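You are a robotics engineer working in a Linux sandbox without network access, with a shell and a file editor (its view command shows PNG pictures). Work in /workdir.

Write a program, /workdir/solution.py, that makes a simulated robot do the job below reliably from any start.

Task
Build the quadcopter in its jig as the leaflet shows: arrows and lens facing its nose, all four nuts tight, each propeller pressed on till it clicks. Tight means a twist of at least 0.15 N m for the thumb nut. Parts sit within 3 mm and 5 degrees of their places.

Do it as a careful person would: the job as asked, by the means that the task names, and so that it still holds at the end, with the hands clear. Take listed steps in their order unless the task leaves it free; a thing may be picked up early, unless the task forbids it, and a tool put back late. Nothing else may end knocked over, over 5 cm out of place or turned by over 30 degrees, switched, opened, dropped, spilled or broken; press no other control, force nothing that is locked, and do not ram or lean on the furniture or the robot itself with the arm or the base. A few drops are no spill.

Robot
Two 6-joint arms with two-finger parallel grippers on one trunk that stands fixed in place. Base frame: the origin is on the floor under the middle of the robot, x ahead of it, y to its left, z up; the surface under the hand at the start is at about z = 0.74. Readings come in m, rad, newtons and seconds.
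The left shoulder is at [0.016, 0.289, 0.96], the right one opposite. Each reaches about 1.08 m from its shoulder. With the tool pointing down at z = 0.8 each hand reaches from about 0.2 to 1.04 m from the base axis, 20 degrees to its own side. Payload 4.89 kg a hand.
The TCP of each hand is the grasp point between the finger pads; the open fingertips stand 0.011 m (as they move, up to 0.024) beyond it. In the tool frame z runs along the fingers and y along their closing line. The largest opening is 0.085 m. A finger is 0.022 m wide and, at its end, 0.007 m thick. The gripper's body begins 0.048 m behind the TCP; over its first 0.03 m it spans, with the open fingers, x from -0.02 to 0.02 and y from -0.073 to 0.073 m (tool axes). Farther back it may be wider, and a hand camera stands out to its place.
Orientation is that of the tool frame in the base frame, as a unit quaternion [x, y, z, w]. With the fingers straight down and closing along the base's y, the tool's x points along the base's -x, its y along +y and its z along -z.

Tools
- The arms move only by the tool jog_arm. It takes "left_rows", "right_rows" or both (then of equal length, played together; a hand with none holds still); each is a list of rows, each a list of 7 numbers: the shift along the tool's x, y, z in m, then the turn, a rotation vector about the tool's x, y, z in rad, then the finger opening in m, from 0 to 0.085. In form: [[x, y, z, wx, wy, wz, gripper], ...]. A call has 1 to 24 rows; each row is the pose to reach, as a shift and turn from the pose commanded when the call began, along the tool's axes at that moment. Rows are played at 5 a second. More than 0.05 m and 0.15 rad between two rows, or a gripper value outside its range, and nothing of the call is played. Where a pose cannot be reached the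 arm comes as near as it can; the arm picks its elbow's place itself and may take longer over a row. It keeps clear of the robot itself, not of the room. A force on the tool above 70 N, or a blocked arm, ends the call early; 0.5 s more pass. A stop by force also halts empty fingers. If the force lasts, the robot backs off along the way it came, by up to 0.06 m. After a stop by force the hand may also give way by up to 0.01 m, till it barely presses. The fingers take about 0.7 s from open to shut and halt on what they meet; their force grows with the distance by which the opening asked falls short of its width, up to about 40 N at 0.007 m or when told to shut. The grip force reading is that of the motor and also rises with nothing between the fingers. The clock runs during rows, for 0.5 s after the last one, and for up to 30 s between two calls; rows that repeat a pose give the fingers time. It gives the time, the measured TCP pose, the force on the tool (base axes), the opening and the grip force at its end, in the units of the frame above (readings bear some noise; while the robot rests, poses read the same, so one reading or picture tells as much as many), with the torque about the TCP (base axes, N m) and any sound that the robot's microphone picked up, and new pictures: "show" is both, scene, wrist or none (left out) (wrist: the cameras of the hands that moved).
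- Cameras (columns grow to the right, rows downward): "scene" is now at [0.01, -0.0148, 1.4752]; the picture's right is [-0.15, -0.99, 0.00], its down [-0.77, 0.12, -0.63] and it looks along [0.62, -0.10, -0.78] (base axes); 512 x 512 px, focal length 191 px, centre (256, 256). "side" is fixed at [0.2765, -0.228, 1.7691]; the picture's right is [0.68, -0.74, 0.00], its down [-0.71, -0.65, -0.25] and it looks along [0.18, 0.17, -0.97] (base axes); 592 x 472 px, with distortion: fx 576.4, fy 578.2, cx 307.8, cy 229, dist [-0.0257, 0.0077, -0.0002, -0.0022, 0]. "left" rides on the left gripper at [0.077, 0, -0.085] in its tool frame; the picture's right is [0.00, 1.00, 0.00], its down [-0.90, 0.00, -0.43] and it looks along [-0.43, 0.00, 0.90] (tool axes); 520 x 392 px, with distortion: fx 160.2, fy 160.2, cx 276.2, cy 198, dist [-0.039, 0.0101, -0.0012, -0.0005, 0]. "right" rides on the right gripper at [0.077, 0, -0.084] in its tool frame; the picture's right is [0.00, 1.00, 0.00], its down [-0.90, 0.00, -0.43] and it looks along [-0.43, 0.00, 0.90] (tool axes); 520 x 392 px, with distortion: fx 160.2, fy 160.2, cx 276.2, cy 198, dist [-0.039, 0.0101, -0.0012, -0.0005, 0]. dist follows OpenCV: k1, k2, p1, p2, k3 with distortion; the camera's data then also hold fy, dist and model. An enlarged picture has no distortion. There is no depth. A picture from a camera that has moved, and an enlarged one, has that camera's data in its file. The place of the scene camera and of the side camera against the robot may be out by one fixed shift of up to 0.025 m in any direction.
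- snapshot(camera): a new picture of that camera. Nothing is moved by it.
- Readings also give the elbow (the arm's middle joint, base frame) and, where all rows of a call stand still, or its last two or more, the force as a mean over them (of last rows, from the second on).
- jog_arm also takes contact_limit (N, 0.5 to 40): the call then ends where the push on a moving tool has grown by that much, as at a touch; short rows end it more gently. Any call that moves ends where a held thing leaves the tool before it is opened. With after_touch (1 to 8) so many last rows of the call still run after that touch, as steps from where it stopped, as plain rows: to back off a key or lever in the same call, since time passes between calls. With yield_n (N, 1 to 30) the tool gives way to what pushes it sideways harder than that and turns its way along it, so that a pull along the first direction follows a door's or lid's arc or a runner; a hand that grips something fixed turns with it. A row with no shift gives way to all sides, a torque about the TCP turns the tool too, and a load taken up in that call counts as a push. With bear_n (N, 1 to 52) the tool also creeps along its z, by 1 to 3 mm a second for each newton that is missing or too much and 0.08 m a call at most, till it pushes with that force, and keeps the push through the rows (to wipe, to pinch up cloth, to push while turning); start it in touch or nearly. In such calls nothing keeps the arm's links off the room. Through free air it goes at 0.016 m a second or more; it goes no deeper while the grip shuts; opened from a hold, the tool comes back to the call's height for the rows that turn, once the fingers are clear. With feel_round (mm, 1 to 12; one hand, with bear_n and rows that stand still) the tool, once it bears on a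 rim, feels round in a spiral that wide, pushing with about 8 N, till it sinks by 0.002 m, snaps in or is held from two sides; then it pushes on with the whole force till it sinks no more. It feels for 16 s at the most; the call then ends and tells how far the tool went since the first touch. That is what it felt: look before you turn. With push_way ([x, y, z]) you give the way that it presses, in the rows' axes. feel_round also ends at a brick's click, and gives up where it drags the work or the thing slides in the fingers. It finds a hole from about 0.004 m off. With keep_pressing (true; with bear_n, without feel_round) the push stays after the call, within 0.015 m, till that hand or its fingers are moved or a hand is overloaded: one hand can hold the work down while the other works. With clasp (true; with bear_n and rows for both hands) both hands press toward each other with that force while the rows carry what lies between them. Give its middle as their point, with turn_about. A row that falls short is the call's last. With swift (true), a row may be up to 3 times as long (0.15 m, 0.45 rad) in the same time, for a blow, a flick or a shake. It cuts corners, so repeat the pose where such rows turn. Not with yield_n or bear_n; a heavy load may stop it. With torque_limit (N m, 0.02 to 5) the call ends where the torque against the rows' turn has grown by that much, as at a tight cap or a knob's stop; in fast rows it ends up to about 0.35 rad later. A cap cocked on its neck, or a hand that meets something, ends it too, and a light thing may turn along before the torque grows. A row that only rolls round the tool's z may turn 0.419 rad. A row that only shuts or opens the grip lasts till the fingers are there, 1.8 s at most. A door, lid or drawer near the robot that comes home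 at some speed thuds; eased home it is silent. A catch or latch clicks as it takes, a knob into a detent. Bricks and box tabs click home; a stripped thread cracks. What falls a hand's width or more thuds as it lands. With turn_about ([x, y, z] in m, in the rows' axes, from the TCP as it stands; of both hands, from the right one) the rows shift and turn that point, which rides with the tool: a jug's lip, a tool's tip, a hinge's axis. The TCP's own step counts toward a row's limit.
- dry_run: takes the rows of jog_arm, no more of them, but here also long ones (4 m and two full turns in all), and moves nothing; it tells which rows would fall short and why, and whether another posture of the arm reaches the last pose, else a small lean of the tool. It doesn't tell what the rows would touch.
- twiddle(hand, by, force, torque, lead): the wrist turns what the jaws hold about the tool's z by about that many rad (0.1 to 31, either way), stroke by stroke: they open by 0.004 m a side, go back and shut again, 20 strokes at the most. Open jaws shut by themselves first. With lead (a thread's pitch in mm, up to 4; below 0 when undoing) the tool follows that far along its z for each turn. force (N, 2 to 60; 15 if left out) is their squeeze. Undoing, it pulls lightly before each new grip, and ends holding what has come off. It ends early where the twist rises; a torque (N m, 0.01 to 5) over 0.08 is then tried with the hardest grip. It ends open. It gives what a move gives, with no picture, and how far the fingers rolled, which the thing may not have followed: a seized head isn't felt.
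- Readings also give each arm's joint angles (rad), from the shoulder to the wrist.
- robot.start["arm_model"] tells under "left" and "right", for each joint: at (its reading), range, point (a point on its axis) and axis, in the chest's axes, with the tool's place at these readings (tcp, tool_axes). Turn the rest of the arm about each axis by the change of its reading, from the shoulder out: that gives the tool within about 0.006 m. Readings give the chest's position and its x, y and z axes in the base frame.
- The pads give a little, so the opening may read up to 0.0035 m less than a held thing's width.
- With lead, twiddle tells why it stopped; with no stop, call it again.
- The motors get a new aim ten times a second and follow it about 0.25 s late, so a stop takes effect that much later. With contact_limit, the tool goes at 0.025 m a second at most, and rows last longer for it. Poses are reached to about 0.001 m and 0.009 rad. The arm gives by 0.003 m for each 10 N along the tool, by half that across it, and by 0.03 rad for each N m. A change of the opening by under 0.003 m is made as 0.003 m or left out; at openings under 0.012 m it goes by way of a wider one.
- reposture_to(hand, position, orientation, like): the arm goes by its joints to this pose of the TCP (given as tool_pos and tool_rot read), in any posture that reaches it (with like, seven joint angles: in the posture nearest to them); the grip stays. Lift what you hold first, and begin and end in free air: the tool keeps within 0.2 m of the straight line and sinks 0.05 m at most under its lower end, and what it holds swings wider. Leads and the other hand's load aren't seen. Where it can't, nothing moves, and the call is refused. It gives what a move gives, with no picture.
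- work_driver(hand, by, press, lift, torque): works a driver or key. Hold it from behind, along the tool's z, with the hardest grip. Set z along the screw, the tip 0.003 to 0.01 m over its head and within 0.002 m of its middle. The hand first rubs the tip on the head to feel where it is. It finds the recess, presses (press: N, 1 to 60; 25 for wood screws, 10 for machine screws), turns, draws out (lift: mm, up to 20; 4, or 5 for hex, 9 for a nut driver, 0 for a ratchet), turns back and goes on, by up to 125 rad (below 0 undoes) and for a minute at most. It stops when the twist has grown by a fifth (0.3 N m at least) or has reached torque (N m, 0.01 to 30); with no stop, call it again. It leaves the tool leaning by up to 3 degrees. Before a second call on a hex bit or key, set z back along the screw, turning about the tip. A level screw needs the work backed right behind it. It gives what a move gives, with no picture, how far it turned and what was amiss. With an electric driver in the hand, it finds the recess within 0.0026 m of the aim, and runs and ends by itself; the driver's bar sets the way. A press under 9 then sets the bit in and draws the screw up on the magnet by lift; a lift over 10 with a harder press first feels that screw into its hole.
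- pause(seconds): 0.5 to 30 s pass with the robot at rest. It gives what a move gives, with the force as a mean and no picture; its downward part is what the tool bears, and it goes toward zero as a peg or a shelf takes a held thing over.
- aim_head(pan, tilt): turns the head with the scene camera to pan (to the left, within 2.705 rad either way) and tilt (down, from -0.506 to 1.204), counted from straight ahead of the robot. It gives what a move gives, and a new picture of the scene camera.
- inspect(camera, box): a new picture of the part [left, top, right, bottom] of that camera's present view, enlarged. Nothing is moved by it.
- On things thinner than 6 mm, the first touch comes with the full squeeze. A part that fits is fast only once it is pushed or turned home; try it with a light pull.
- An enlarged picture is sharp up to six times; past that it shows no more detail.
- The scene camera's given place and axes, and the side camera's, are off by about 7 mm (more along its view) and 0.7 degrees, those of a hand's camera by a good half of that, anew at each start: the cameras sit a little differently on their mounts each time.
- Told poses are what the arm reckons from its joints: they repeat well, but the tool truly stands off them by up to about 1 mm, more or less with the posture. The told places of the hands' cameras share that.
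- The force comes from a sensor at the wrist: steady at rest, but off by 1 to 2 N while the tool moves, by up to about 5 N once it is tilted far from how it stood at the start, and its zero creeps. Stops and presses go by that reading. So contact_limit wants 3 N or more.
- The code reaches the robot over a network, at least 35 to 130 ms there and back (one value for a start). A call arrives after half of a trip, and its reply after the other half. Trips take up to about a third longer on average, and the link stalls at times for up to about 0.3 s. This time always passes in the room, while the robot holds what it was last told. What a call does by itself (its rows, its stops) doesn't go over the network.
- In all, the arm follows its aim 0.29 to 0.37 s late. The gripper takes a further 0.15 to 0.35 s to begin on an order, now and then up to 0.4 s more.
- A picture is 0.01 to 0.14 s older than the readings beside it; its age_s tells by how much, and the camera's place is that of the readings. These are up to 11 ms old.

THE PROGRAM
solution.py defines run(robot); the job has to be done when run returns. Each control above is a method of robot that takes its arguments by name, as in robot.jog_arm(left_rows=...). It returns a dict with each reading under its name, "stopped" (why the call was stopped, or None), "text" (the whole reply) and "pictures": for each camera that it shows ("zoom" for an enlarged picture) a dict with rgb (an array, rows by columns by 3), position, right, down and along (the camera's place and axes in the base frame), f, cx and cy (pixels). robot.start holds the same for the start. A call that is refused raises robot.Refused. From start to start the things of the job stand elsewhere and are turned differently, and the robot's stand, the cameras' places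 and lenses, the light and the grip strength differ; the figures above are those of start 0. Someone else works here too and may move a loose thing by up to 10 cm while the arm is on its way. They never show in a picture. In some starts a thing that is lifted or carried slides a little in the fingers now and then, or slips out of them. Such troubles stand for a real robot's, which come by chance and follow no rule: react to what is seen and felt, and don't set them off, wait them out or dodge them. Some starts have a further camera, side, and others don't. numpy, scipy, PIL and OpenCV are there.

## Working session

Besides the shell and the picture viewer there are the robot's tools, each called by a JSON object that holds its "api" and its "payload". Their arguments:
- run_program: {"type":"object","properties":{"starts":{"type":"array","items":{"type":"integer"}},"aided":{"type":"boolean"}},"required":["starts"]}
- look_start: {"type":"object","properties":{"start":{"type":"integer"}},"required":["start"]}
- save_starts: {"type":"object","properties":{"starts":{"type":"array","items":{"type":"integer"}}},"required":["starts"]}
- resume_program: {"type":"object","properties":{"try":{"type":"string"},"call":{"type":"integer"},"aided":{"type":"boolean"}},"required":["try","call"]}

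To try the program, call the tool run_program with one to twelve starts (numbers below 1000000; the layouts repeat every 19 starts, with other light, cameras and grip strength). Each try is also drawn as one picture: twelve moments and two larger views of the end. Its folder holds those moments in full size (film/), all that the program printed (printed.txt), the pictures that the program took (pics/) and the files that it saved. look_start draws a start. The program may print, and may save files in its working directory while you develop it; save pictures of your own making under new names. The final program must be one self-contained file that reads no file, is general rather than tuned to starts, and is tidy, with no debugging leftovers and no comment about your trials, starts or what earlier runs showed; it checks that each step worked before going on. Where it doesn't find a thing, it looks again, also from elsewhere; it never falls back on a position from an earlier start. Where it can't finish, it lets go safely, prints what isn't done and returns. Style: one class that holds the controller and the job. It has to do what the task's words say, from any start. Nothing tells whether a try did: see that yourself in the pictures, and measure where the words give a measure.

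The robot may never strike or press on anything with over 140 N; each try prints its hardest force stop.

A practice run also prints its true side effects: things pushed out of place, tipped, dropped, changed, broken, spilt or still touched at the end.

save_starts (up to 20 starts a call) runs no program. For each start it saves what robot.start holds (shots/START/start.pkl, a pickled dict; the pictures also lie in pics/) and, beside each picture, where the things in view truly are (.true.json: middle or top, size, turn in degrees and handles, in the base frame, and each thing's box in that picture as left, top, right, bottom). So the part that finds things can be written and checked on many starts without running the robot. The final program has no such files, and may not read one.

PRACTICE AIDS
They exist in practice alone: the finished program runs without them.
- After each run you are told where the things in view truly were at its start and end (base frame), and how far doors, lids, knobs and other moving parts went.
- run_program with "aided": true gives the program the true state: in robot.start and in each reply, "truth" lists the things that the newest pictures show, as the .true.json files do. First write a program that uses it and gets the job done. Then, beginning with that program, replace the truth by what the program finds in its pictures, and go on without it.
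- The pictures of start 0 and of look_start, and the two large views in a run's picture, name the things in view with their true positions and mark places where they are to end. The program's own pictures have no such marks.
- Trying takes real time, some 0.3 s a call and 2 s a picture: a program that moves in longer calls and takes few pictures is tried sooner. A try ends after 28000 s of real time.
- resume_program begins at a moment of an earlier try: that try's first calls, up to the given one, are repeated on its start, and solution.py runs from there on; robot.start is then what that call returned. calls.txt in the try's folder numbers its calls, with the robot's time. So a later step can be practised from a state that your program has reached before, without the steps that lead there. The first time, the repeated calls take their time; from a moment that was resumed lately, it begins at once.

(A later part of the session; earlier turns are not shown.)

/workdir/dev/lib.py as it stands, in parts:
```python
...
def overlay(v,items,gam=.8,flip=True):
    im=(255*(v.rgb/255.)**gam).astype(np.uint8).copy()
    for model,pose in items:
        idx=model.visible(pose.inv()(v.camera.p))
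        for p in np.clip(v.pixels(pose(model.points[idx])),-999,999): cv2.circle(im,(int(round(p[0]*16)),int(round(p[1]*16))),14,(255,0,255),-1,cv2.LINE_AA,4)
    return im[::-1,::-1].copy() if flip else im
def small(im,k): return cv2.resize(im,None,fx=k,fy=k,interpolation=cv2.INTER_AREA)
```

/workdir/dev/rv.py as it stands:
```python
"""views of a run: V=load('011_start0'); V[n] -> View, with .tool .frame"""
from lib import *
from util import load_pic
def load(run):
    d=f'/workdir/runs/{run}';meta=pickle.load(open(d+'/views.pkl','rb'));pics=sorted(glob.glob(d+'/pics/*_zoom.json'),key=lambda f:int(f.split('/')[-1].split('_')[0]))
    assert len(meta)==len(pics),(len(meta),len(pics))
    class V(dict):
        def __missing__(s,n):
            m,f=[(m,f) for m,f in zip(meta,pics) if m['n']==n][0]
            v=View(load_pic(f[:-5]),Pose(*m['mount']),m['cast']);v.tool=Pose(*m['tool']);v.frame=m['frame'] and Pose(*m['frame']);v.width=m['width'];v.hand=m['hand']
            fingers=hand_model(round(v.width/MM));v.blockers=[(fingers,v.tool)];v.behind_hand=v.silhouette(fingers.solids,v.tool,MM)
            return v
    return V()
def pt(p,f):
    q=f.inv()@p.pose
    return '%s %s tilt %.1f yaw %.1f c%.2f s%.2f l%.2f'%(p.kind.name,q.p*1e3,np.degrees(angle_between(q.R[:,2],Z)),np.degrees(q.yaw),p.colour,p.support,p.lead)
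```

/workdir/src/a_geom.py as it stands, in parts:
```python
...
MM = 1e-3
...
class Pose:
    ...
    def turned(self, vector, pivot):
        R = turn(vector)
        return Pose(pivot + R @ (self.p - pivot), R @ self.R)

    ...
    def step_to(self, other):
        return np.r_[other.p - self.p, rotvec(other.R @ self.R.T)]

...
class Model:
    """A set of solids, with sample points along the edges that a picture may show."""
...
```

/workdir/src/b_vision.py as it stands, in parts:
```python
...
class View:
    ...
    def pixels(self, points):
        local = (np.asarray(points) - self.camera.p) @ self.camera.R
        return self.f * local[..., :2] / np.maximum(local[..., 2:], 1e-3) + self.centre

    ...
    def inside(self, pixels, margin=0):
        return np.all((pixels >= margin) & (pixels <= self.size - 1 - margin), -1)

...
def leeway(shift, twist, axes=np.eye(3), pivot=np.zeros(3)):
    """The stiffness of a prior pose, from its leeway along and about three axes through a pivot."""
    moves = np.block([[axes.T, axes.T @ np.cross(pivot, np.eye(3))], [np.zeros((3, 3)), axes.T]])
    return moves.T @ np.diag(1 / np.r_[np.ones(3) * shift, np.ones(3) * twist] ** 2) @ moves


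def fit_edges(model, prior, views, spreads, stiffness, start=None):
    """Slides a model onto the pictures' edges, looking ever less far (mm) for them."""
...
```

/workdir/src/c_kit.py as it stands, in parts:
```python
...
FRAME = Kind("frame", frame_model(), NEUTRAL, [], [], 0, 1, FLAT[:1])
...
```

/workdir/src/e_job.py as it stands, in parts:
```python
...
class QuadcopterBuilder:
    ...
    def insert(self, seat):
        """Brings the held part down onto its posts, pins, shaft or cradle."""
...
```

View /workdir/view/m.png

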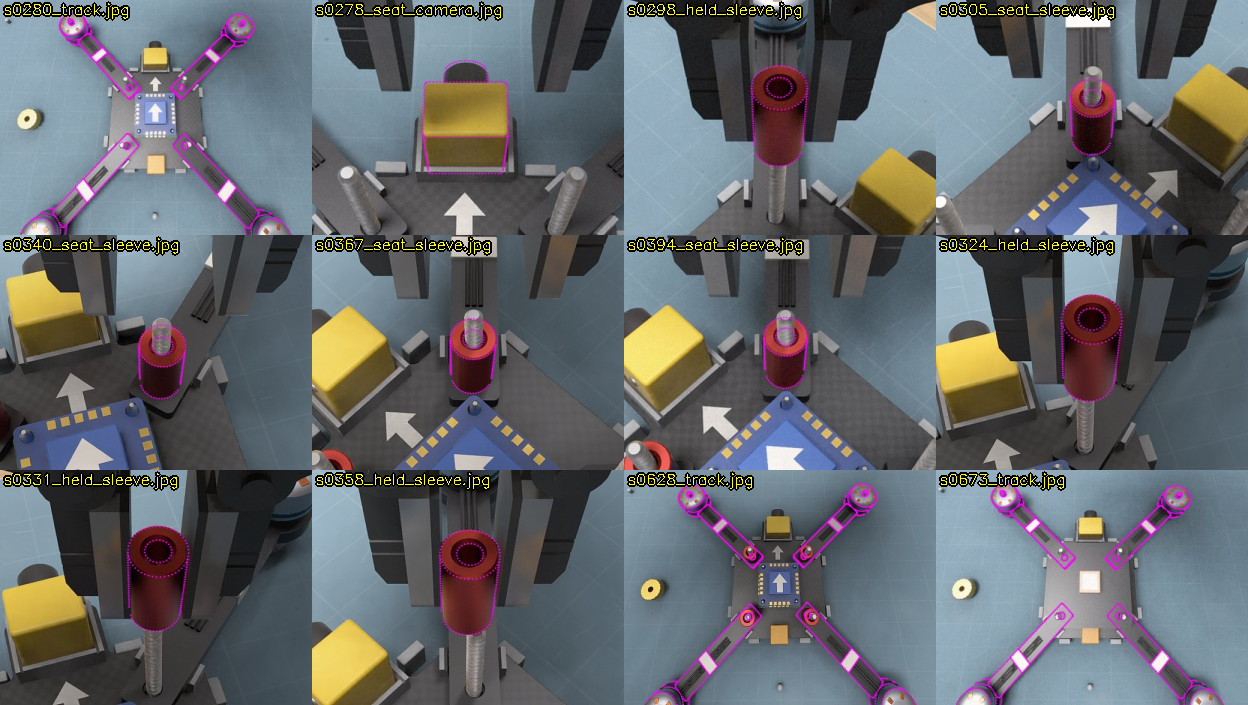

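```bash
cd /workdir && cat > /tmp/t.py <<'P'
import sys;sys.path.insert(0,'/workdir/dev')
from rv import *
V=load('014_start91');ims=[]
meta=pickle.load(open('/workdir/runs/014_start91/views.pkl','rb'))
for m in meta:
    if not 262<m['n']<440: continue
    v=V[m['n']];f=v.frame
    if not v.inside(v.pixels(f([.027,-.027,0])),20) and not v.inside(v.pixels(f([.0,0,0])),20): continue
    best=None
    for pitch in (0,-.06):
        items=Model(FRAME.model.solids[:0]+[s for s in FRAME.model.solids if s.corners[:,2].min()>-.004],1.5)
        q,s=fit_edges(items,f.turned(Y*pitch,f([-.046,0,-.003])),[v],(3,2,1.5,1,.6,.4),leeway([2*MM,2*MM,2*MM],[.05,.05,.02]))
        if best is None or s>best[0]: best=(s,q)
    s,q=best;d=f.step_to(q);print(m['n'],m['hand'],d[:3]*1e3,np.degrees(d[3:]),'s%.2f'%s)
    if m['n'] in (278,305,340,344,367,372,394,398,429): ims.append(overlay(v,[(FRAME.model,f)]))
cv2.imwrite('/workdir/view/m.png',np.vstack([np.hstack([small(i,.8) for i in ims[k:k+3]]) for k in range(0,len(ims)-2,3)])[...,::-1])
P
python /tmp/t.py; sed -n '/c298 /,/c306 /p' runs/014_start91/log.txt | cut -c1-250
```

```text
280 right [-1.03 -0.66  1.28] [-0.71  1.85  0.75] s0.32
324 left [-0.6  -0.33 -1.22] [-1.88 -2.39  0.38] s0.70
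340 left [-5.24 -0.08 -3.41] [-2.52 -7.12 -1.1 ] s0.44
343 left [-5.09 -0.03  1.41] [ 0.07  2.14 -0.25] s0.69
344 left [-4.95 -0.08  1.04] [ 0.06  1.85 -0.08] s0.37
347 left [-0.44  0.2   3.71] [ 2.25 -7.22  1.79] s0.39
355 left [-0.19  2.47  0.22] [-6.56 15.32 -7.62] s0.48
358 left [ 2.89  1.33 -0.39] [-4.1  -3.31 -2.16] s0.55
367 left [-4.39 -0.07  0.77] [0.02 1.88 0.69] s0.63
371 right [-4.04  0.51  2.29] [-2.11 -0.91 -0.34] s0.49
372 right [-2.51 -0.09  1.31] [ 0.14 -0.82  0.38] s0.27
375 right [-4.28 -0.15  1.42] [-0.05  2.07  0.62] s0.57
384 right [-4.18 -0.23  1.11] [0.1  2.58 0.17] s0.59
387 right [-3.99  4.89 10.33] [-3.82 -4.08 -4.42] s0.44
394 right [-3.78 -0.44  1.12] [0.11 2.08 0.08] s0.64
397 right [-3.52  0.36  2.24] [-1.22  0.77 -0.78] s0.54
398 right [-1.7  -0.31  1.52] [ 0.12 -0.74 -0.11] s0.27
401 right [-3.68 -0.28  0.98] [-0.08  2.04  0.19] s0.56
421 left [-3.76 -0.77  1.22] [-0.15  1.65  0.07] s0.51
429 left [-0.61  0.37  1.22] [1.59 0.74 0.39] s0.52
 457.0 c298    inhand d [ 0.1 -0.2 -0.5] [0.  0.6 0. ] own c0.97 s0.55 
 459.5 c300    settle miss [0.4 0.2 0.2]
 462.4 c301     # jog_arm {'contact_limit': 7} stopped in row 11 (right hand): touch tip z 43.7 F[-0.9 -0.3  0. ] w12.0 g23
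 462.4 c301    lowered to 27.3 (rest 6.0) F[-0.9 -0.3  0. ] w12.0 g23
 483.0 c302     # jog_arm {'bear_n': 9, 'feel_round': 2} the right tool went since the first touch: [-0.0001, -0.0005, -0.0004] tip z 19.6 F[4.1 2.3 7.3] w12.0 g24
 483.0 c302    lowered to 3.2 (rest 6.0) F[4.1 2.3 7.3] w12.0 g24
 486.7 c305    examine OK sleeve [26.5 27.0 6.0] tilt 0.1 yaw 12.6 c0.48 s0.45 l0.61 d [-0.5 -0.  -0. ]
 486.7 c305  == front right sleeve
 486.7 c305    chose left sleeve [-40.1 168.0 -13.5] tilt 0.0 yaw 0.3 c0.89 s0.47 l0.46
 495.0 c309    reloc 1 sleeve [-40.5 168.9 -13.0] tilt 0.0 yaw 0.3 c1.05 s0.60 l1.93
 495.0 c311    plan cost 1.9 fit w13 open 22 tilt 0 head -0.26 tip [ 0.  0. 14.] -> [27.0 -27.0 6.0] tilt 0.0 yaw -0.0 tilt 0 head -0.27
 498.0 c313    reloc 2 sleeve [-40.5 168.4 -14.3] tilt 0.0 yaw 0.3 c0.95 s0.66 l1.76
 498.0 c314    plan cost 1.9 fit w13 open 22 tilt 0 head -0.26 tip [ 0.  0. 14.] -> [27.0 -27.0 6.0] tilt 0.0 yaw -0.0 tilt 0 head -0.27
 505.9 c318    settle miss [ 0.1 -0.4  0.2]
 509.0 c321    gripped d [-1.  -0.2  0. ] [-0.  -0.4  0.6] own c0.99 s0.65 F[-0.5 -0.4  0.9] w12.7 g24
 513.5 c324    inhand d [0.1 0.5 0.2] [ 0.   0.3 -0.1] own c0.97 s0.68 
 516.0 c326    settle miss [ 0.6 -0.2 -0.4]
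 518.2 c327     # jog_arm {'contact_limit': 7} stopped in row 8 (left hand): touch tip z 55.5 F[-0.5  0.3  1.5] w12.7 g24
 518.2 c327    lowered to 41.4 (rest 6.0) F[-0.5  0.3  1.5] w12.7 g24
 523.0 c328     # jog_arm {'bear_n': 9, 'feel_round': 2} the left tool went since the first touch: [0.0005, -0.0001, -0.011]|stopped in row 2 (left hand): it sank and bears again, or is held from two sides; the commanded pose is now the measured one 
 524.2 c329     # jog_arm {'contact_limit': 7} stopped in row 3 (left hand): touch tip z 43.4 F[-0.8  0.6  0.7] w12.0 g23
 524.2 c329    lowered to 29.3 (rest 6.0) F[-0.8  0.6  0.7] w12.0 g23
 526.0 c331    inhand d [-0.8 -0.5 -0.7] [ 0.  -2.4  0.1] own c0.95 s0.68 
 529.3 c334    settle miss [-0.6  0.6  0.1]
 531.7 c335     # jog_arm {'contact_limit': 7} stopped in row 8 (left hand): touch tip z 52.4 F[-0.1  0.9 -0.2] w12.0 g23
 531.7 c335    lowered to 39.0 (rest 6.0) F[-0.1  0.9 -0.2] w12.0 g23
 540.4 c336     # jog_arm {'bear_n': 9, 'feel_round': 3} the left tool went since the first touch: [-0.0039, -0.0009, 0.0003]|stopped in row 2 (left hand): it sank and bears again, or is held from two sides; the commanded pose is now the measured one
 541.3 c337    lowered to 3.9 (rest 6.0) F[-3.5  0.7  5.2] w12.0 g23
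 544.8 c340    examine DOUBT sleeve [22.7 -27.8 6.0] tilt 0.0 yaw -0.0 c0.51 s0.56 l1.76 d [-4.3 -0.8 -0. ]
 544.8 c340  == front right sleeve
 544.8 c340    chose left sleeve [22.7 -27.8 6.0] tilt 0.0 yaw -0.0 c0.51 s0.56 l1.76
 547.9 c343    reloc 1 sleeve [23.1 -27.3 6.3] tilt 0.0 yaw 0.3 c0.83 s0.58 l0.67
 547.9 c345    plan cost 3.8 fit w13 open 22 tilt 0 head -0.79 tip [ 0.  0. 17.] -> [27.0 -27.0 6.0] tilt 0.0 yaw -0.0 tilt 0 head -0.79
 550.7 c347    reloc 2 sleeve [22.9 -27.4 6.0] tilt 0.1 yaw 0.3 c0.66 s0.51 l0.40
 550.7 c348    plan cost 3.8 fit w13 open 22 tilt 0 head -0.79 tip [ 0.  0. 17.] -> [27.0 -27.0 6.0] tilt 0.0 yaw -0.0 tilt 0 head -0.79
 558.5 c352    settle miss [-0.4  0.1  0.2]
 562.1 c355    gripped d [0.2 0.4 0. ] [ 0.  -0.1  0.1] own c0.85 s0.50 F[-0.4 -0.2  0.9] w12.7 g24
 565.3 c358    inhand d [ 0.  -0.3  1.1] [0.1 0.3 0.3] own c1.00 s0.61 
 568.6 c361    settle miss [-0.2  0.2  0.4]
 570.9 c362     # jog_arm {'contact_limit': 7} stopped in row 8 (left hand): touch tip z 59.0 F[-0.8 -0.1  0.6] w12.7 g24
 570.9 c362    lowered to 41.4 (rest 6.0) F[-0.8 -0.1  0.6] w12.7 g24
 577.0 c363     # jog_arm {'bear_n': 9, 'feel_round': 2} the left tool went since the first touch: [-0.0026, 0.0003, -0.0368]|stopped in row 2 (left hand): it sank and bears again, or is held from two sides; the commanded pose is now the measured one
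 578.0 c364    lowered to 4.1 (rest 6.0) F[-0.6  0.   5.5] w12.7 g24
 581.7 c367    examine DOUBT sleeve [23.8 -26.4 6.0] tilt 0.0 yaw 1.3 c0.62 s0.54 l0.40 d [-3.2  0.6  0. ]
 581.7 c367  == front right sleeve
 581.7 c367    chose right sleeve [23.8 -26.4 6.0] tilt 0.0 yaw 1.3 c0.62 s0.54 l0.40
 590.0 c371    reloc 1 sleeve [24.5 -26.5 6.0] tilt 0.1 yaw 0.3 c0.80 s0.56 l0.58
 590.0 c373    plan cost 2.7 fit w13 open 22 tilt 0 head -0.52 tip [ 0.  0. 17.] -> [27.0 -27.0 6.0] tilt 0.0 yaw -15.0 tilt 0 head -0.79
 592.9 c375    reloc 2 sleeve [24.4 -26.7 5.5] tilt 0.1 yaw 0.3 c0.82 s0.53 l0.36
 592.9 c376    plan cost 2.7 fit w13 open 22 tilt 0 head -0.52 tip [ 0.  0. 17.] -> [27.0 -27.0 6.0] tilt 0.0 yaw -15.0 tilt 0 head -0.79
 602.2 c381    settle miss [ 0.2  0.2 -0.1]
 605.3 c384    gripped d [0.1 0.3 0. ] [ 0.   0.2 -0.2] own c0.82 s0.48 F[-0.1 -0.2  1.6] w12.7 g24
 609.2 c387    inhand d [-0.2 -0.  -0.3] [ 0.1 -0.4 -0.1] own c1.01 s0.62 
 610.7 c388    settle miss [-0.3  0.2 -0.2]
 612.7 c389     # jog_arm {'contact_limit': 7} stopped in row 7 (right hand): touch tip z 59.4 F[0.1 0.2 2.1] w12.7 g24
 612.7 c389    lowered to 42.4 (rest 6.0) F[0.1 0.2 2.1] w12.7 g24
 619.4 c390     # jog_arm {'bear_n': 9, 'feel_round': 2} the right tool went since the first touch: [-0.0026, -0.0006, -0.0372]|stopped in row 2 (right hand): it sank and bears again, or is held from two sides; the commanded pose is now the measured 
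 620.3 c391    lowered to 5.1 (rest 6.0) F[-0.3 -0.6  4.2] w12.7 g24
 624.0 c394    examine DOUBT sleeve [24.5 -27.5 6.0] tilt 0.1 yaw -14.9 c0.82 s0.45 l0.36 d [-2.5 -0.5 -0. ]
 624.0 c394  == front right sleeve
 624.0 c394    chose right sleeve [24.5 -27.5 6.0] tilt 0.1 yaw -14.9 c0.82 s0.45 l0.36
 626.7 c397    reloc 1 sleeve [24.9 -27.0 6.4] tilt 0.1 yaw 0.3 c0.81 s0.59 l0.60
 626.7 c399    plan cost 2.7 fit w13 open 22 tilt 0 head -0.26 tip [ 0.  0. 17.] -> [27.0 -27.0 6.0] tilt 0.0 yaw -30.0 tilt 0 head -0.79
 629.8 c401    reloc 2 sleeve [24.9 -27.2 5.2] tilt 0.1 yaw 0.3 c0.82 s0.57 l0.41
 629.8 c401    examine OK sleeve [24.9 -27.2 5.2] tilt 0.1 yaw 0.3 c0.82 s0.57 l0.41 d [-2.1 -0.2 -0.8]
 629.8 c401  == rear right sleeve
 629.8 c401    chose left sleeve [153.9 142.5 -14.0] tilt 0.1 yaw 0.3 c0.86 s0.61 l0.42
 638.6 c405    reloc 1 sleeve [153.8 143.2 -13.4] tilt 0.0 yaw 0.3 c0.99 s0.60 l1.86
 638.6 c407    plan cost 0.6 fit w13 open 22 tilt 0 head 0.26 tip [ 0.  0. 14.] -> [-27.0 -27.0 6.0] tilt 0.0 yaw 15.0 tilt 0 head 0.52
 641.6 c409    reloc 2 sleeve [154.1 142.9 -15.0] tilt 0.0 yaw 0.3 c0.97 s0.70 l1.82
 641.6 c410    plan cost 0.6 fit w13 open 22 tilt 0 head 0.26 tip [ 0.  0. 14.] -> [-27.0 -27.0 6.0] tilt 0.0 yaw 15.0 tilt 0 head 0.52
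 650.5 c415    settle miss [-0.3 -0.1 -0. ]
 653.6 c418    gripped d [-0.6 -0.5 -0. ] [ 0. -0.  0.] own c0.97 s0.69 F[0.  0.1 0.6] w12.7 g23
 658.3 c421    inhand d [-0.   0.3 -0.1] [0.1 0.1 0.3] own c1.00 s0.72 
 661.6 c424    settle miss [-0.2 -0.3 -0. ]
 663.7 c425     # jog_arm {'contact_limit': 7} stopped in row 7 (left hand): touch tip z 54.9 F[-0.5  0.2  0.3] w12.7 g23
 663.7 c425    lowered to 41.3 (rest 6.0) F[-0.5  0.2  0.3] w12.7 g23
 683.5 c426     # jog_arm {'bear_n': 9, 'feel_round': 2} the left tool went since the first touch: [0.0002, -0.0002, -0.0026] tip z 17.1 F[-2.3  0.  11.7] w12.7 g23
 683.5 c426    lowered to 3.5 (rest 6.0) F[-2.3  0.  11.7] w12.7 g23
 687.6 c429    examine OK sleeve [-27.3 -27.1 6.0] tilt 0.0 yaw 13.3 c0.79 s0.59 l1.82 d [-0.3 -0.1  0. ]
 687.6 c429  == rear left sleeve
 687.6 c429    chose left sleeve [181.8 308.1 -21.1] tilt 90.0 yaw -83.9 c0.95 s0.46 l1.57
 692.2 c432    reloc 1 sleeve [181.0 309.3 -21.3] tilt 90.0 yaw -84.2 c0.98 s0.78 l1.91
 692.2 c434    plan cost 12.9 MAT w13 open 22 tilt 45 head 0.09 tip [ 2.5  0.2 10. ] -> [74.6 150.7 11.5] tilt 180.0 yaw -179.7 tilt 45 head -0.09
 697.1 c437    reloc 2 sleeve [181.2 309.3 -22.1] tilt 90.0 yaw -83.7 c0.97 s0.70 l1.82
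 697.1 c438    plan cost 34.8 MAT w13 open 22 tilt 0 head 0.10 tip [-1.  -0.1 12.5] -> [106.8 137.2 -6.9] tilt 90.0 yaw 140.7 tilt 0 head -2.26
 702.0 c440    reloc 3 sleeve [181.1 309.1 -21.8] tilt 89.9 yaw -83.4 c0.94 s0.63 l1.71
 702.0 c441    plan cost 34.8 MAT w13 open 22 tilt 0 head 0.10 tip [-1.  -0.1 12.5] -> [106.8 137.2 -6.9] tilt 90.0 yaw 140.7 tilt 0 head -2.26
 711.1 c445    settle miss [-0.5 -0.2 -0.2]
 714.0 c448    gripped d [-0.1 -0.   0.3] [-0.   1.5  0.4] own c0.74 s0.65 F[ 0.5 -0.2  0.7] w12.0 g20
 725.8 c452     # jog_arm {'contact_limit': 4} stopped in row 10 (left hand): touch tip z -8.8 F[0.2 0.8 2. ] w12.0 g19
 729.1 c454    set down sleeve [107.3 137.4 -7.7] tilt 89.9 yaw 141.6 c0.94 s0.63 l1.71
 729.1 c454  == rear left sleeve
 729.1 c454    chose left sleeve [107.3 137.4 -7.7] tilt 89.9 yaw 141.6 c0.94 s0.63 l1.71
 735.8 c457    reloc 1 sleeve [123.5 157.8 -7.7] tilt 90.0 yaw -38.8 c0.99 s0.71 l0.70
 735.8 c459    plan cost 31.3 MAT w13 open 22 tilt 0 head 0.89 tip [-0.6 -0.8 12.5] -> [99.9 259.8 -6.9] tilt 90.0 yaw -151.3 tilt 0 head -1.08
 741.0 c462    reloc 2 sleeve [123.7 157.7 -8.1] tilt 89.9 yaw -38.7 c0.96 s0.61 l1.72
 741.0 c463    plan cost 31.3 MAT w13 open 22 tilt 0 head 0.89 tip [-0.6 -0.8 12.5] -> [100.0 259.8 -6.9] tilt 90.0 yaw -151.3 tilt 0 head -1.07
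 745.2 c465    reloc 3 sleeve [123.7 157.7 -8.2] tilt 89.9 yaw -38.7 c0.97 s0.60 l1.71
 745.2 c466    plan cost 31.3 MAT w13 open 22 tilt 0 head 0.89 tip [-0.6 -0.8 12.5] -> [100.0 259.8 -6.9] tilt 90.0 yaw -151.2 tilt 0 head -1.07
 754.2 c469    settle miss [ 0.3  0.2 -0.3]
 757.6 c472    gripped d [-0.  -1.   0.2] [-0.   0.7  1.8] own c0.91 s0.68 F[ 0.3 -0.4  0.9] w12.0 g20
 768.6 c476     # jog_arm {'contact_limit': 4} stopped in row 10 (left hand): touch tip z -5.5 F[ 0.7 -0.3  1.5] w12.0 g19
 771.9 c478    set down sleeve [100.0 260.1 -4.7] tilt 89.7 yaw -151.1 c0.97 s0.60 l1.71
 771.9 c478  == rear left sleeve
 771.9 c478    chose left sleeve [100.0 260.1 -4.7] tilt 89.7 yaw -151.1 c0.97 s0.60 l1.71
 776.8 c481    reloc 1 sleeve [100.4 261.0 -5.3] tilt 90.0 yaw 30.2 c0.98 s0.65 l0.64
 776.8 c483    plan cost 12.9 MAT w13 open 22 tilt 50 head -1.05 tip [ 1.5 -2.6 14.5] -> [74.6 150.6 -13.5] tilt 0.0 yaw 90.3 tilt 40 head 0.52
 782.0 c486    reloc 2 sleeve [87.9 282.4 -7.5] tilt 90.0 yaw 30.2 c0.97 s0.53 l1.65
 782.0 c487    plan cost 13.3 MAT w13 open 22 tilt 55 head 2.09 tip [-1.8  3.2 10.8] -> [74.6 150.7 11.5] tilt 180.0 yaw -44.7 tilt 35 head 0.26
 789.0 c489    reloc 3 sleeve [100.5 260.9 -7.7] tilt 90.0 yaw 30.3 c0.97 s0.57 l1.69
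 789.0 c490    plan cost 30.4 MAT w25 open 34 tilt 5 head 0.52 tip [-1.7  3.6 12.5] -> [64.8 142.9 -6.8] tilt 90.0 yaw -51.5 tilt 9 head -0.90
 802.3 c494    settle miss [-0.1 -0.6  0.4]
 805.8 c497    gripped d [ 0.  -0.2 -0. ] [-0.  -0.4 -0.1] own c0.99 s0.82 F[-0.9 -0.4  1.4] w24.7 g31
 816.3 c501     # jog_arm {'contact_limit': 4} stopped in row 10 (left hand): touch tip z -12.2 F[-0.5  0.4  1.8] w24.7 g30
 819.6 c503    set down sleeve [65.2 142.9 -7.4] tilt 89.9 yaw -51.3 c0.97 s0.57 l1.69
 819.6 c503  == rear left sleeve
 819.6 c503    chose left sleeve [65.2 142.9 -7.4] tilt 89.9 yaw -51.3 c0.97 s0.57 l1.69
 824.4 c506    reloc 1 sleeve [83.8 160.8 -6.2] tilt 90.0 yaw -51.6 c0.97 s0.71 l0.67
 824.4 c508    plan cost 12.7 MAT w13 open 22 tilt 45 head 0.66 tip [ 1.9  1.5 10. ] -> [50.7 134.5 11.5] tilt 180.0 yaw -179.7 tilt 45 head -0.66
 829.7 c511    reloc 2 sleeve [83.8 160.7 -7.7] tilt 89.9 yaw -51.4 c0.97 s0.64 l1.76
 829.7 c512    plan cost 32.1 MAT w25 open 34 tilt 5 head 2.24 tip [-2.9 -2.7 12.5] -> [99.1 136.9 -6.9] tilt 90.0 yaw 142.9 tilt 9 head -0.65
 836.1 c514    reloc 3 sleeve [83.8 160.8 -7.7] tilt 89.9 yaw -51.2 c0.97 s0.66 l1.78
 836.1 c515    plan cost 32.1 MAT w25 open 34 tilt 5 head 2.24 tip [-2.9 -2.7 12.5] -> [99.1 136.8 -6.9] tilt 90.0 yaw 143.0 tilt 9 head -0.65
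 844.1 c518    settle miss [-0.1 -0.4 -0.2]
 847.2 c521    gripped d [-0.1 -0.1  0. ] [-0.   1.3  0.3] own c0.98 s0.72 F[-0.2 -0.5  1.5] w24.7 g25
 860.8 c526     # jog_arm {'contact_limit': 4} stopped in row 10 (left hand): touch tip z -11.5 F[-0.4 -1.   0.3] w24.7 g24
 864.1 c528    set down sleeve [99.3 137.0 -7.2] tilt 90.1 yaw 143.0 c0.97 s0.66 l1.78
 864.1 c528  == rear left sleeve
 864.1 c528    chose left sleeve [99.3 137.0 -7.2] tilt 90.1 yaw 143.0 c0.97 s0.66 l1.78
 868.6 c531    reloc 1 sleeve [116.5 156.5 -6.2] tilt 90.0 yaw -37.0 c0.97 s0.70 l0.67
 868.6 c533    plan cost 12.4 MAT w13 open 22 tilt 45 head 0.92 tip [ 1.5  2.  10. ] -> [74.6 150.7 11.5] tilt 180.0 yaw -134.7 tilt 45 head -0.13
 873.8 c536    reloc 2 sleeve [116.7 156.3 -8.0] tilt 89.9 yaw -36.5 c0.94 s0.53 l1.62
 873.8 c537    plan cost 31.2 MAT w13 open 22 tilt 0 head 0.93 tip [-0.6 -0.8 12.5] -> [100.4 264.0 -6.9] tilt 90.0 yaw -149.0 tilt 0 head -1.04
 878.0 c539    reloc 3 sleeve [116.8 156.3 -8.1] tilt 89.9 yaw -36.7 c0.95 s0.55 l1.65
 878.0 c540    plan cost 31.2 MAT w13 open 22 tilt 0 head 0.92 tip [-0.6 -0.8 12.5] -> [100.3 264.0 -6.9] tilt 90.0 yaw -149.2 tilt 0 head -1.04
 885.9 c543    settle miss [-0.2  0.1  0.3]
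 888.8 c546    gripped d [-0.4 -1.2  0.1] [-0.   0.3  1.8] own c0.91 s0.68 F[-0.8  0.2  1.2] w12.0 g20
 899.5 c550     # jog_arm {'contact_limit': 4} stopped in row 9 (left hand): touch tip z -5.8 F[-0.3  0.4  1.8] w12.0 g20
 902.8 c552    set down sleeve [100.5 264.3 -4.8] tilt 89.7 yaw -148.9 c0.95 s0.55 l1.65
 902.8 c552  == rear left sleeve
 902.8 c552    chose left sleeve [100.5 264.3 -4.8] tilt 89.7 yaw -148.9 c0.95 s0.55 l1.65
 907.3 c555    reloc 1 sleeve [88.0 287.4 -5.2] tilt 90.0 yaw 32.3 c0.97 s0.64 l0.61
 907.3 c557    plan cost 13.3 MAT w13 open 22 tilt 40 head -1.01 tip [-0.8  1.3 11.2] -> [74.6 150.7 11.5] tilt 180.0 yaw 135.3 tilt 50 head 0.23
 912.5 c560    reloc 2 sleeve [88.1 287.1 -8.1] tilt 90.0 yaw 32.6 c0.98 s0.52 l1.65
< truncated lines 166-219 >
...tact_limit': 7} stopped in row 11 (right hand): touch tip z 36.5 F[-0.1  0.1  2.1] w17.9 g26
1072.4 c666    lowered to 33.6 (rest 31.0) F[-0.1  0.1  2.1] w17.9 g26
1085.1 c667     # jog_arm {'bear_n': 9, 'feel_round': 2} the right tool went since the first touch: [0.0002, 0.0019, -0.0021]|stopped in row 2 (right hand): it sank and bears again, or is held from two sides; the commanded pose is now the measured on
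1086.2 c668    lowered to 30.7 (rest 31.0) F[-1.2 -2.3  7. ] w17.9 g26
1089.9 c671    examine OK top plate [0.1 1.0 31.0] tilt 0.1 yaw -179.6 c0.99 s0.57 l1.90 d [ 0.1  1.  -0. ]
1091.9 c673    TRACK r top plate              frame [0.0 0.3 0.0]  0.2 s0.33 1.9 (hole 0.1 motor 3.2 s0.37) -1.9 (hole 0.3 motor -2.7 s0.32) -0.6 (hole -0.1 motor -1.1 s0.37) 1.2 (hole -0.2 motor 1.7 s0.43)
1091.9 c673  == front left nut
1091.9 c673    chose left thumb nut [-2.4 129.4 0.6] tilt 179.9 yaw 136.7 c0.94 s0.52 l0.07
1100.4 c677    reloc 1 thumb nut [-4.4 130.3 -12.8] tilt 0.0 yaw 0.3 c1.02 s0.88 l0.36
1100.4 c679    plan cost 0.4 fit w19 open 28 tilt 0 head 0.00 tip [0. 0. 4.] -> [27.0 27.0 34.0] tilt 0.0 yaw -0.0 tilt 0 head -0.01
1103.7 c681    reloc 2 thumb nut [-4.4 130.0 -13.7] tilt 0.0 yaw 0.3 c1.02 s0.72 l0.20
1103.7 c682    plan cost 0.4 fit w19 open 28 tilt 0 head 0.00 tip [0. 0. 4.] -> [27.0 27.0 34.0] tilt 0.0 yaw -0.0 tilt 0 head -0.01
1111.7 c686    settle miss [-0.1 -0.4 -0.3]
1114.6 c689    gripped d [-0.5 -0.4 -0. ] [-0.   0.2 -0.4] own c0.99 s0.83 F[-0.9  0.   0.8] w20.0 g23
1118.7 c692    inhand d [ 0.1  0.5 -0.3] [-0.   0.3 -0.3] own c0.86 s0.85 
1121.1 c694    settle miss [-0.3  0.3  0.1]
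1123.6 c695     # jog_arm {'contact_limit': 7} stopped in row 8 (left hand): touch tip z 41.2 F[-1.2  0.7  1.8] w19.5 g24
1123.6 c695    lowered to 37.3 (rest 38.2) F[-1.2  0.7  1.8] w19.5 g24
1187.5 c696     # twiddle {'by': 31, 'force': 20, 'torque': 0.24, 'lead': 0.8} fingers rolled: 18.675|strokes: 7 tip z 40.2 F[0.5 0.6 0.3] w30.4 g0
1248.3 c697     # twiddle {'by': 31, 'force': 20, 'torque': 0.24, 'lead': 0.8} fingers rolled: 15.708|strokes: 6 tip z 38.4 F[-0.8  0.3 -0.1] w29.6 g0
1281.5 c698     # twiddle {'by': 31, 'force': 20, 'torque': 0.24, 'lead': 0.8} fingers rolled: 3.543|strokes: 4|stopped: the twist at the wrist rose to the torque asked for tip z 37.9 F[-0.4  0.5  0.4] w29.6 g0
1283.3 c700    examine OK thumb nut [26.7 27.2 34.0] tilt 0.0 yaw 0.6 c0.92 s0.81 l0.20 d [-0.3  0.2  0. ]
1286.2 c702    TRACK l front left nut         frame [-0.2 0.1 0.0]  -0.2 s0.32 1.7 (hole -0.3 motor 2.4 s0.36) -1.7 (hole -0.2 motor -2.9 s0.40) -0.4 (hole -0.5 motor -1.1 s0.40) 1.1 (hole -0.4 motor 1.4 s0.49)
1286.2 c702  == front right nut
1286.2 c702    chose left thumb nut [-105.6 156.4 -13.3] tilt 0.0 yaw 0.3 c0.93 s0.73 l0.30
1289.3 c705    reloc 1 thumb nut [-104.5 156.8 -13.8] tilt 0.0 yaw 0.3 c0.99 s0.88 l0.35
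1289.3 c707    plan cost 0.5 fit w19 open 28 tilt 0 head -0.79 tip [0. 0. 4.] -> [27.0 -27.0 34.0] tilt 0.0 yaw -0.0 tilt 0 head -0.79
1292.7 c709    reloc 2 thumb nut [-104.8 156.5 -12.6] tilt 0.1 yaw 0.3 c0.99 s0.70 l0.20
1292.7 c710    plan cost 0.5 fit w19 open 28 tilt 0 head -0.79 tip [0. 0. 4.] -> [27.0 -27.0 34.0] tilt 0.0 yaw -0.0 tilt 0 head -0.79
1300.8 c714    settle miss [-0.4  0.3 -0.2]
1303.7 c717    gripped d [0.3 0.5 0. ] [-0.   0.6 -0.1] own c0.99 s0.80 F[-0.7  0.9  0.3] w19.5 g28
1308.4 c720    inhand d [-0.1 -0.1 -0.2] [-0.   0.  -0.1] own c0.88 s0.83 
1310.8 c722    settle miss [-0.1  0.1 -0.4]
1313.8 c723     # jog_arm {'contact_limit': 7} stopped in row 8 (left hand): touch tip z 42.3 F[0.2 0.5 0.3] w19.5 g27
1313.8 c723    lowered to 38.5 (rest 38.2) F[0.2 0.5 0.3] w19.5 g27
1376.3 c724     # twiddle {'by': 31, 'force': 20, 'torque': 0.24, 'lead': 0.8} fingers rolled: 17.977|strokes: 7 tip z 40.9 F[-0.9  0.5  0.3] w29.6 g0
1437.3 c725     # twiddle {'by': 31, 'force': 20, 'torque': 0.24, 'lead': 0.8} fingers rolled: 15.708|strokes: 6 tip z 39.7 F[-0.5  0.6  0.1] w29.6 g0
1471.9 c726     # twiddle {'by': 31, 'force': 20, 'torque': 0.24, 'lead': 0.8} fingers rolled: 3.997|strokes: 4|stopped: the twist at the wrist rose to the torque asked for tip z 39.3 F[ 0.  -0.8  0.2] w29.6 g0
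1473.7 c728    examine OK thumb nut [26.4 -27.1 34.0] tilt 0.0 yaw -0.4 c0.80 s0.71 l0.20 d [-0.6 -0.1  0. ]
1476.1 c730    TRACK l front right nut        frame [0.0 0.1 0.0]  -0.3 s0.30 1.6 (hole -0.5 motor 2.0 s0.35) -1.8 (hole -0.0 motor -2.8 s0.35) -0.6 (hole -0.2 motor -1.1 s0.40) 1.1 (hole -0.5 motor 1.3 s0.48)
1476.1 c730  == rear right nut
1476.1 c730    chose left thumb nut [-154.8 180.3 -16.9] tilt 0.0 yaw 0.3 c0.92 s0.75 l0.35
1479.1 c733    reloc 1 thumb nut [-153.9 179.2 -15.8] tilt 0.0 yaw 0.3 c1.00 s0.92 l0.43
1479.1 c735    plan cost 0.5 fit w19 open 28 tilt 0 head 0.00 tip [0. 0. 4.] -> [-27.0 -27.0 34.0] tilt 0.0 yaw -0.0 tilt 0 head -0.01
1482.3 c737    reloc 2 thumb nut [-153.9 179.0 -14.2] tilt 0.1 yaw 0.3 c0.96 s0.79 l0.24
1482.3 c738    plan cost 0.5 fit w19 open 28 tilt 0 head -0.00 tip [0. 0. 4.] -> [-27.0 -27.0 34.0] tilt 0.0 yaw -0.0 tilt 0 head -0.01
1489.5 c741    settle miss [-0.2 -0.4  0.1]
1492.5 c744    gripped d [-0.8  0.2 -0. ] [-0.   0.1 -0.2] own c0.91 s0.79 F[-0.8  0.2  0.5] w20.0 g23
1497.2 c747    inhand d [ 0.2 -0.3 -0.8] [-0.   0.3 -0.2] own c0.91 s0.80 
1498.7 c748    settle miss [-0.2 -0.2 -0.1]
1501.1 c749    lowered to 37.8 (rest 38.2) F[-2.2  1.2  5.2] w20.0 g24
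1564.0 c750     # twiddle {'by': 31, 'force': 20, 'torque': 0.24, 'lead': 0.8} fingers rolled: 18.85|strokes: 7 tip z 40.2 F[-0.5  0.2  0.4] w30.7 g0
1624.8 c751     # twiddle {'by': 31, 'force': 20, 'torque': 0.24, 'lead': 0.8} fingers rolled: 15.708|strokes: 6 tip z 38.9 F[-0.1  0.5  0.4] w30.7 g0
1658.6 c752     # twiddle {'by': 31, 'force': 20, 'torque': 0.24, 'lead': 0.8} fingers rolled: 3.543|strokes: 4|stopped: the twist at the wrist rose to the torque asked for tip z 38.8 F[-1.   0.4  0.4] w30.4 g0
1660.3 c754    examine OK thumb nut [-27.7 -26.9 34.0] tilt 0.0 yaw 1.1 c0.90 s0.78 l0.24 d [-0.7  0.1 -0. ]
1663.3 c756    TRACK l rear right nut         frame [-0.3 -0.1 0.0]  -0.1 s0.33 2.1 (hole -0.2 motor 3.1 s0.36) -1.3 (hole -0.1 motor -2.3 s0.36) -0.2 (hole -0.2 motor -0.6 s0.39) 1.6 (hole 0.0 motor 2.6 s0.49)
1663.3 c756  == rear left nut
1663.3 c756    chose left thumb nut [-175.2 247.3 -25.4] tilt 0.0 yaw 0.3 c0.92 s0.63 l0.21
1666.6 c759    reloc 1 thumb nut [-176.4 248.0 -26.3] tilt 0.0 yaw 0.3 c0.94 s0.80 l0.27
1666.6 c761    plan cost 0.8 fit w19 open 28 tilt 0 head -0.26 tip [0. 0. 4.] -> [-27.0 27.0 34.0] tilt 0.0 yaw -0.0 tilt 0 head -0.27
1669.6 c763    reloc 2 thumb nut [-176.5 247.9 -27.9] tilt 0.1 yaw 0.3 c0.93 s0.76 l0.20
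1669.6 c764    plan cost 0.8 fit w19 open 28 tilt 0 head -0.26 tip [0. 0. 4.] -> [-27.0 27.0 34.0] tilt 0.0 yaw -0.0 tilt 0 head -0.27
1677.3 c768    settle miss [-0.4 -0.1  0.2]
1680.4 c771    gripped d [-0.3 -0.  -0. ] [-0.   0.5 -0.2] own c0.91 s0.85 F[-0.3  0.4  1. ] w19.5 g28
1685.1 c774    inhand d [ 0.1  0.3 -0.1] [ 0.  -0.1 -0.2] own c0.91 s0.82 
1687.7 c776    settle miss [-0.5  0.3 -0. ]
1690.3 c777     # jog_arm {'contact_limit': 7} stopped in row 8 (left hand): touch tip z 41.0 F[0.3 0.6 1. ] w19.5 g28
1690.3 c777    lowered to 37.4 (rest 38.2) F[0.3 0.6 1. ] w19.5 g28
1752.9 c778     # twiddle {'by': 31, 'force': 20, 'torque': 0.24, 'lead': 0.8} fingers rolled: 18.5|strokes: 7 tip z 39.3 F[0.  0.  0.9] w29.6 g0
1813.8 c779     # twiddle {'by': 31, 'force': 20, 'torque': 0.24, 'lead': 0.8} fingers rolled: 15.708|strokes: 6 tip z 38.1 F[-0.8  0.2  1. ] w29.6 g0
1848.0 c780     # twiddle {'by': 31, 'force': 20, 'torque': 0.24, 'lead': 0.8} fingers rolled: 3.997|strokes: 4|stopped: the twist at the wrist rose to the torque asked for tip z 37.8 F[-0.3  0.3  0.5] w29.6 g0
1849.8 c782    examine OK thumb nut [-27.4 27.1 34.0] tilt 0.0 yaw -1.6 c0.91 s0.75 l0.20 d [-0.3  0.1  0. ]
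1852.0 c784    TRACK l rear left nut          frame [0.1 0.2 0.0]  -0.4 s0.31 1.6 (hole -0.4 motor 2.2 s0.35) -1.6 (hole 0.0 motor -2.6 s0.35) -0.6 (hole -0.3 motor -1.4 s0.37) 1.1 (hole -0.5 motor 1.3 s0.40)
1852.0 c784  == front left propeller
1852.0 c784    chose right green propeller [-38.2 -256.1 -4.5] tilt 0.0 yaw -89.8 c0.98 s0.41 l0.52
1859.5 c788    reloc 1 green propeller [-36.6 -256.3 -4.4] tilt 0.1 yaw -89.6 c0.98 s0.31 l0.45
1859.5 c790    plan cost 4.2 fit w15 open 24 tilt 0 head 1.57 tip [0.  0.  1.5] -> [91.8 91.9 25.6] tilt 0.0 yaw -135.0 tilt 0 head 0.78
1862.1 c792    reloc 2 green propeller [-36.5 -256.2 -5.0] tilt 0.1 yaw -89.6 c0.98 s0.32 l0.37
1862.1 c793    plan cost 4.2 fit w15 open 24 tilt 0 head 1.57 tip [0.  0.  1.5] -> [91.8 91.9 25.6] tilt 0.0 yaw -135.0 tilt 0 head 0.78
1872.3 c799    settle miss [-0.2 -0.1  0.4]
1875.3 c802    gripped d [-0.4  0.1 -0. ] [ 0.  -0.1 -0. ] own c0.94 s0.36 F[1.7 0.6 1.3] w14.8 g24
1880.8 c805    shaft 89.5 94.2 moved [-2.4  2.9]
1883.1 c808    inhand d [-0.   0.5 -0.3] [ 0.  -0.3 -0.3] own c0.80 s0.43 
1886.4 c811    settle miss [-0.4 -0.3  0.3]
1889.2 c812    lowered to 27.4 (rest 30.6) F[0.1 0.9 1.9] w14.8 g24
1897.2 c818    settle miss [ 0.2 -0.   0.1]
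1899.7 c819     # jog_arm {'contact_limit': 5} stopped in row 9 (right hand): touch tip z 43.9 F[0.6 0.1 2.9] w0.0 g24
1901.6 c820     # jog_arm {'bear_n': 15}  tip z 42.9 F[-1.7 -1.8 15.2] w0.0 g21
1903.5 c821     # jog_arm {'bear_n': 25} heard: snap tip z 42.3 F[-4.7 -4.1 25.7] w0.0 g21
1907.2 c824    examine OK green propeller [89.9 94.5 25.6] tilt 0.1 yaw -135.2 c0.97 s0.50 l0.37 d [ 0.4  0.3 -0. ]
1910.0 c826    TRACK r front left propeller   frame [-0.1 0.2 0.0]  -0.3 s0.29 1.8 (hole -0.3 motor 2.5 s0.25) -1.5 (hole -0.1 motor -2.5 s0.32) -0.7 (hole -0.4 motor -1.5 s0.34) 1.2 (hole -0.4 motor 1.5 s0.38)
1910.0 c826  == front right propeller
1910.0 c826    chose right orange propeller [2.0 -255.8 -4.4] tilt 0.1 yaw 89.8 c0.99 s0.52 l0.66
1914.1 c829    reloc 1 orange propeller [4.0 -256.2 -4.4] tilt 0.1 yaw 89.7 c0.94 s0.43 l0.49
1914.1 c831    plan cost 2.6 fit w15 open 24 tilt 0 head -1.58 tip [0.  0.  1.5] -> [91.8 -91.9 25.6] tilt 0.0 yaw 135.0 tilt 0 head -0.79
1916.7 c833    reloc 2 orange propeller [3.8 -256.0 -4.3] tilt 0.1 yaw 89.7 c0.96 s0.41 l1.08
1916.7 c834    plan cost 2.6 fit w15 open 24 tilt 0 head -1.58 tip [0.  0.  1.5] -> [91.8 -91.9 25.6] tilt 0.0 yaw 135.0 tilt 0 head -0.79
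1924.7 c838    settle miss [-0.2  0.4 -0.3]
1927.5 c841    gripped d [ 0.2 -0.1 -0. ] [0.  0.  0.5] own c0.99 s0.44 F[0.7 0.5 1. ] w14.8 g23
1932.4 c844    shaft 89.9 -93.0 moved [-1.6 -0.8]
1934.7 c847    inhand d [ 0.   0.3 -0. ] [-0.   0.1  0.1] own c0.98 s0.43 
1937.2 c849    settle miss [-0.5  0.3 -0.2]
1940.1 c850     # jog_arm {'contact_limit': 7} stopped in row 10 (right hand): touch tip z 32.4 F[-0.4  0.7  3.6] w14.8 g24
1940.1 c850    lowered to 31.0 (rest 30.6) F[-0.4  0.7  3.6] w14.8 g24
1948.4 c856    settle miss [-0.1 -0.3  0.2]
1950.5 c857     # jog_arm {'contact_limit': 5} stopped in row 8 (right hand): touch tip z 43.9 F[0.9 0.4 2.6] w0.0 g24
1952.5 c858     # jog_arm {'bear_n': 15}  tip z 43.0 F[-2.9 -0.8 15.8] w0.0 g21
1954.4 c859     # jog_arm {'bear_n': 25}  tip z 42.5 F[-4.5 -1.8 24.7] w0.0 g21
1956.3 c860     # jog_arm {'bear_n': 35} heard: snap tip z 42.3 F[-6.5 -3.6 34.3] w0.0 g21
1960.0 c863    examine OK orange propeller [91.0 -92.8 25.6] tilt 0.1 yaw 135.4 c0.99 s0.48 l1.08 d [1.  0.2 0. ]
1962.8 c865    TRACK r front right propeller  frame [0.2 0.1 0.0]  -0.2 s0.31 2.0 (hole -0.3 motor 2.9 s0.24) -1.0 (hole 0.2 motor -1.4 s0.26) -0.1 (hole 0.0 motor -0.2 s0.35) 1.6 (hole -0.3 motor 2.2 s0.38)
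1962.8 c865  == rear right propeller
1962.8 c865    chose right green propeller [-77.7 -256.3 -4.6] tilt 0.1 yaw 90.3 c0.98 s0.42 l0.51
1966.9 c868    reloc 1 green propeller [-76.7 -256.2 -4.6] tilt 0.1 yaw 90.4 c0.98 s0.30 l1.55
1966.9 c870    plan cost 2.7 fit w15 open 24 tilt 0 head 1.57 tip [0.  0.  1.5] -> [-91.8 -91.9 25.6] tilt 0.0 yaw 45.0 tilt 0 head 0.78
1969.7 c872    reloc 2 green propeller [-76.4 -256.1 -5.1] tilt 0.1 yaw -89.6 c0.97 s0.29 l0.93
1969.7 c873    plan cost 2.7 fit w15 open 24 tilt 0 head 1.57 tip [0.  0.  1.5] -> [-91.8 -91.9 25.6] tilt 0.0 yaw -135.0 tilt 0 head 0.78
1978.0 c877    settle miss [-0.2 -0.5  0.3]
1980.9 c880    gripped d [-0.1  0.2 -0. ] [-0.  -0.   0.1] own c0.93 s0.35 F[-0.4  0.1  1.3] w14.8 g23
1985.8 c883    shaft -91.4 -92.2 moved [-0.   0.3]
1988.0 c886    inhand d [-0.1 -0.  -0.3] [-0.  -0.6 -0.2] own c0.85 s0.43 
1990.6 c888    settle miss [ 0.5 -0.5 -0.2]
1993.3 c889    lowered to 28.7 (rest 30.6) F[2.8 0.2 2. ] w14.8 g23
2001.4 c895    settle miss [ 0.6  0.1 -0.5]
2003.6 c896     # jog_arm {'contact_limit': 5} stopped in row 8 (right hand): touch tip z 44.0 F[0.2 0.2 2.8] w0.0 g24
2005.6 c897     # jog_arm {'bear_n': 15}  tip z 43.1 F[ 0.1 -1.3 14.4] w0.0 g22
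2007.5 c898     # jog_arm {'bear_n': 25}  tip z 42.4 F[-1.8 -3.1 24.3] w0.0 g21
2009.5 c899     # jog_arm {'bear_n': 35} heard: snap tip z 42.2 F[-4.1 -4.7 35.8] w0.0 g21
2013.2 c902    examine OK green propeller [-90.7 -91.1 25.6] tilt 0.1 yaw -135.3 c0.98 s0.45 l0.93 d [0.8 1.1 0. ]
2015.9 c904    TRACK r rear right propeller   frame [-0.2 0.3 0.0]  -0.3 s0.31 2.1 (hole -0.2 motor 3.2 s0.24) -1.2 (hole 0.0 motor -1.8 s0.27) -0.4 (hole -0.3 motor -1.0 s0.26) 1.5 (hole -0.2 motor 2.2 s0.39)
2015.9 c904  == rear left propeller
2015.9 c904    chose right orange propeller [-117.7 -256.2 -4.1] tilt 0.1 yaw 89.8 c0.99 s0.51 l0.60
2020.1 c907    reloc 1 orange propeller [-116.4 -257.0 -4.1] tilt 0.1 yaw 89.6 c0.99 s0.42 l0.51
2020.1 c909    plan cost 2.6 fit w15 open 24 tilt 0 head 1.56 tip [0.  0.  1.5] -> [-91.8 91.9 25.6] tilt 0.0 yaw 135.0 tilt 0 head 2.35
2022.8 c911    reloc 2 orange propeller [-116.4 -257.1 -3.9] tilt 0.1 yaw 89.6 c0.97 s0.41 l0.41
2022.8 c912    plan cost 2.6 fit w15 open 24 tilt 0 head 1.56 tip [0.  0.  1.5] -> [-91.8 91.9 25.6] tilt 0.0 yaw 135.0 tilt 0 head 2.35
2030.9 c916    settle miss [-0.2  0.1  0. ]
2033.8 c919    gripped d [0.3 0.1 0. ] [ 0.  -0.   0.4] own c0.96 s0.41 F[0.3 0.  2. ] w14.8 g24
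2039.0 c922    shaft -93.7 90.0 moved [-1.6 -1.9]
2041.2 c925    inhand d [-0.  -0.4 -0.1] [-0.  -0.1  0.3] own c0.96 s0.36 
2043.7 c927    settle miss [-0.5 -0.4  0.3]
2046.4 c928    lowered to 28.2 (rest 30.6) F[-0.3  0.4  4.1] w14.8 g23
2054.5 c934    settle miss [-0.2  0.2 -0.4]
2057.0 c935     # jog_arm {'contact_limit': 5} stopped in row 9 (right hand): touch tip z 43.5 F[0.5 0.3 2.9] w0.0 g22
2058.9 c936     # jog_arm {'bear_n': 15}  tip z 43.0 F[-1.9 -2.8 15.5] w0.0 g21
2060.9 c937     # jog_arm {'bear_n': 25} heard: snap tip z 42.2 F[-4.3 -5.  24.8] w0.0 g21
2064.6 c940    examine OK orange propeller [-93.6 90.6 25.6] tilt 0.1 yaw 135.0 c0.98 s0.44 l0.41 d [0.1 0.6 0. ]
2069.9 c942    TRACK r rear left propeller    frame [-0.0 0.3 0.0]  -0.3 s0.30 1.8 (hole -0.2 motor 2.7 s0.24) -1.4 (hole 0.2 motor -2.0 s0.26) -0.7 (hole -0.3 motor -1.4 s0.26) 1.1 (hole -0.5 motor 1.3 s0.26)
2073.8 c943  END real 3075 s
```

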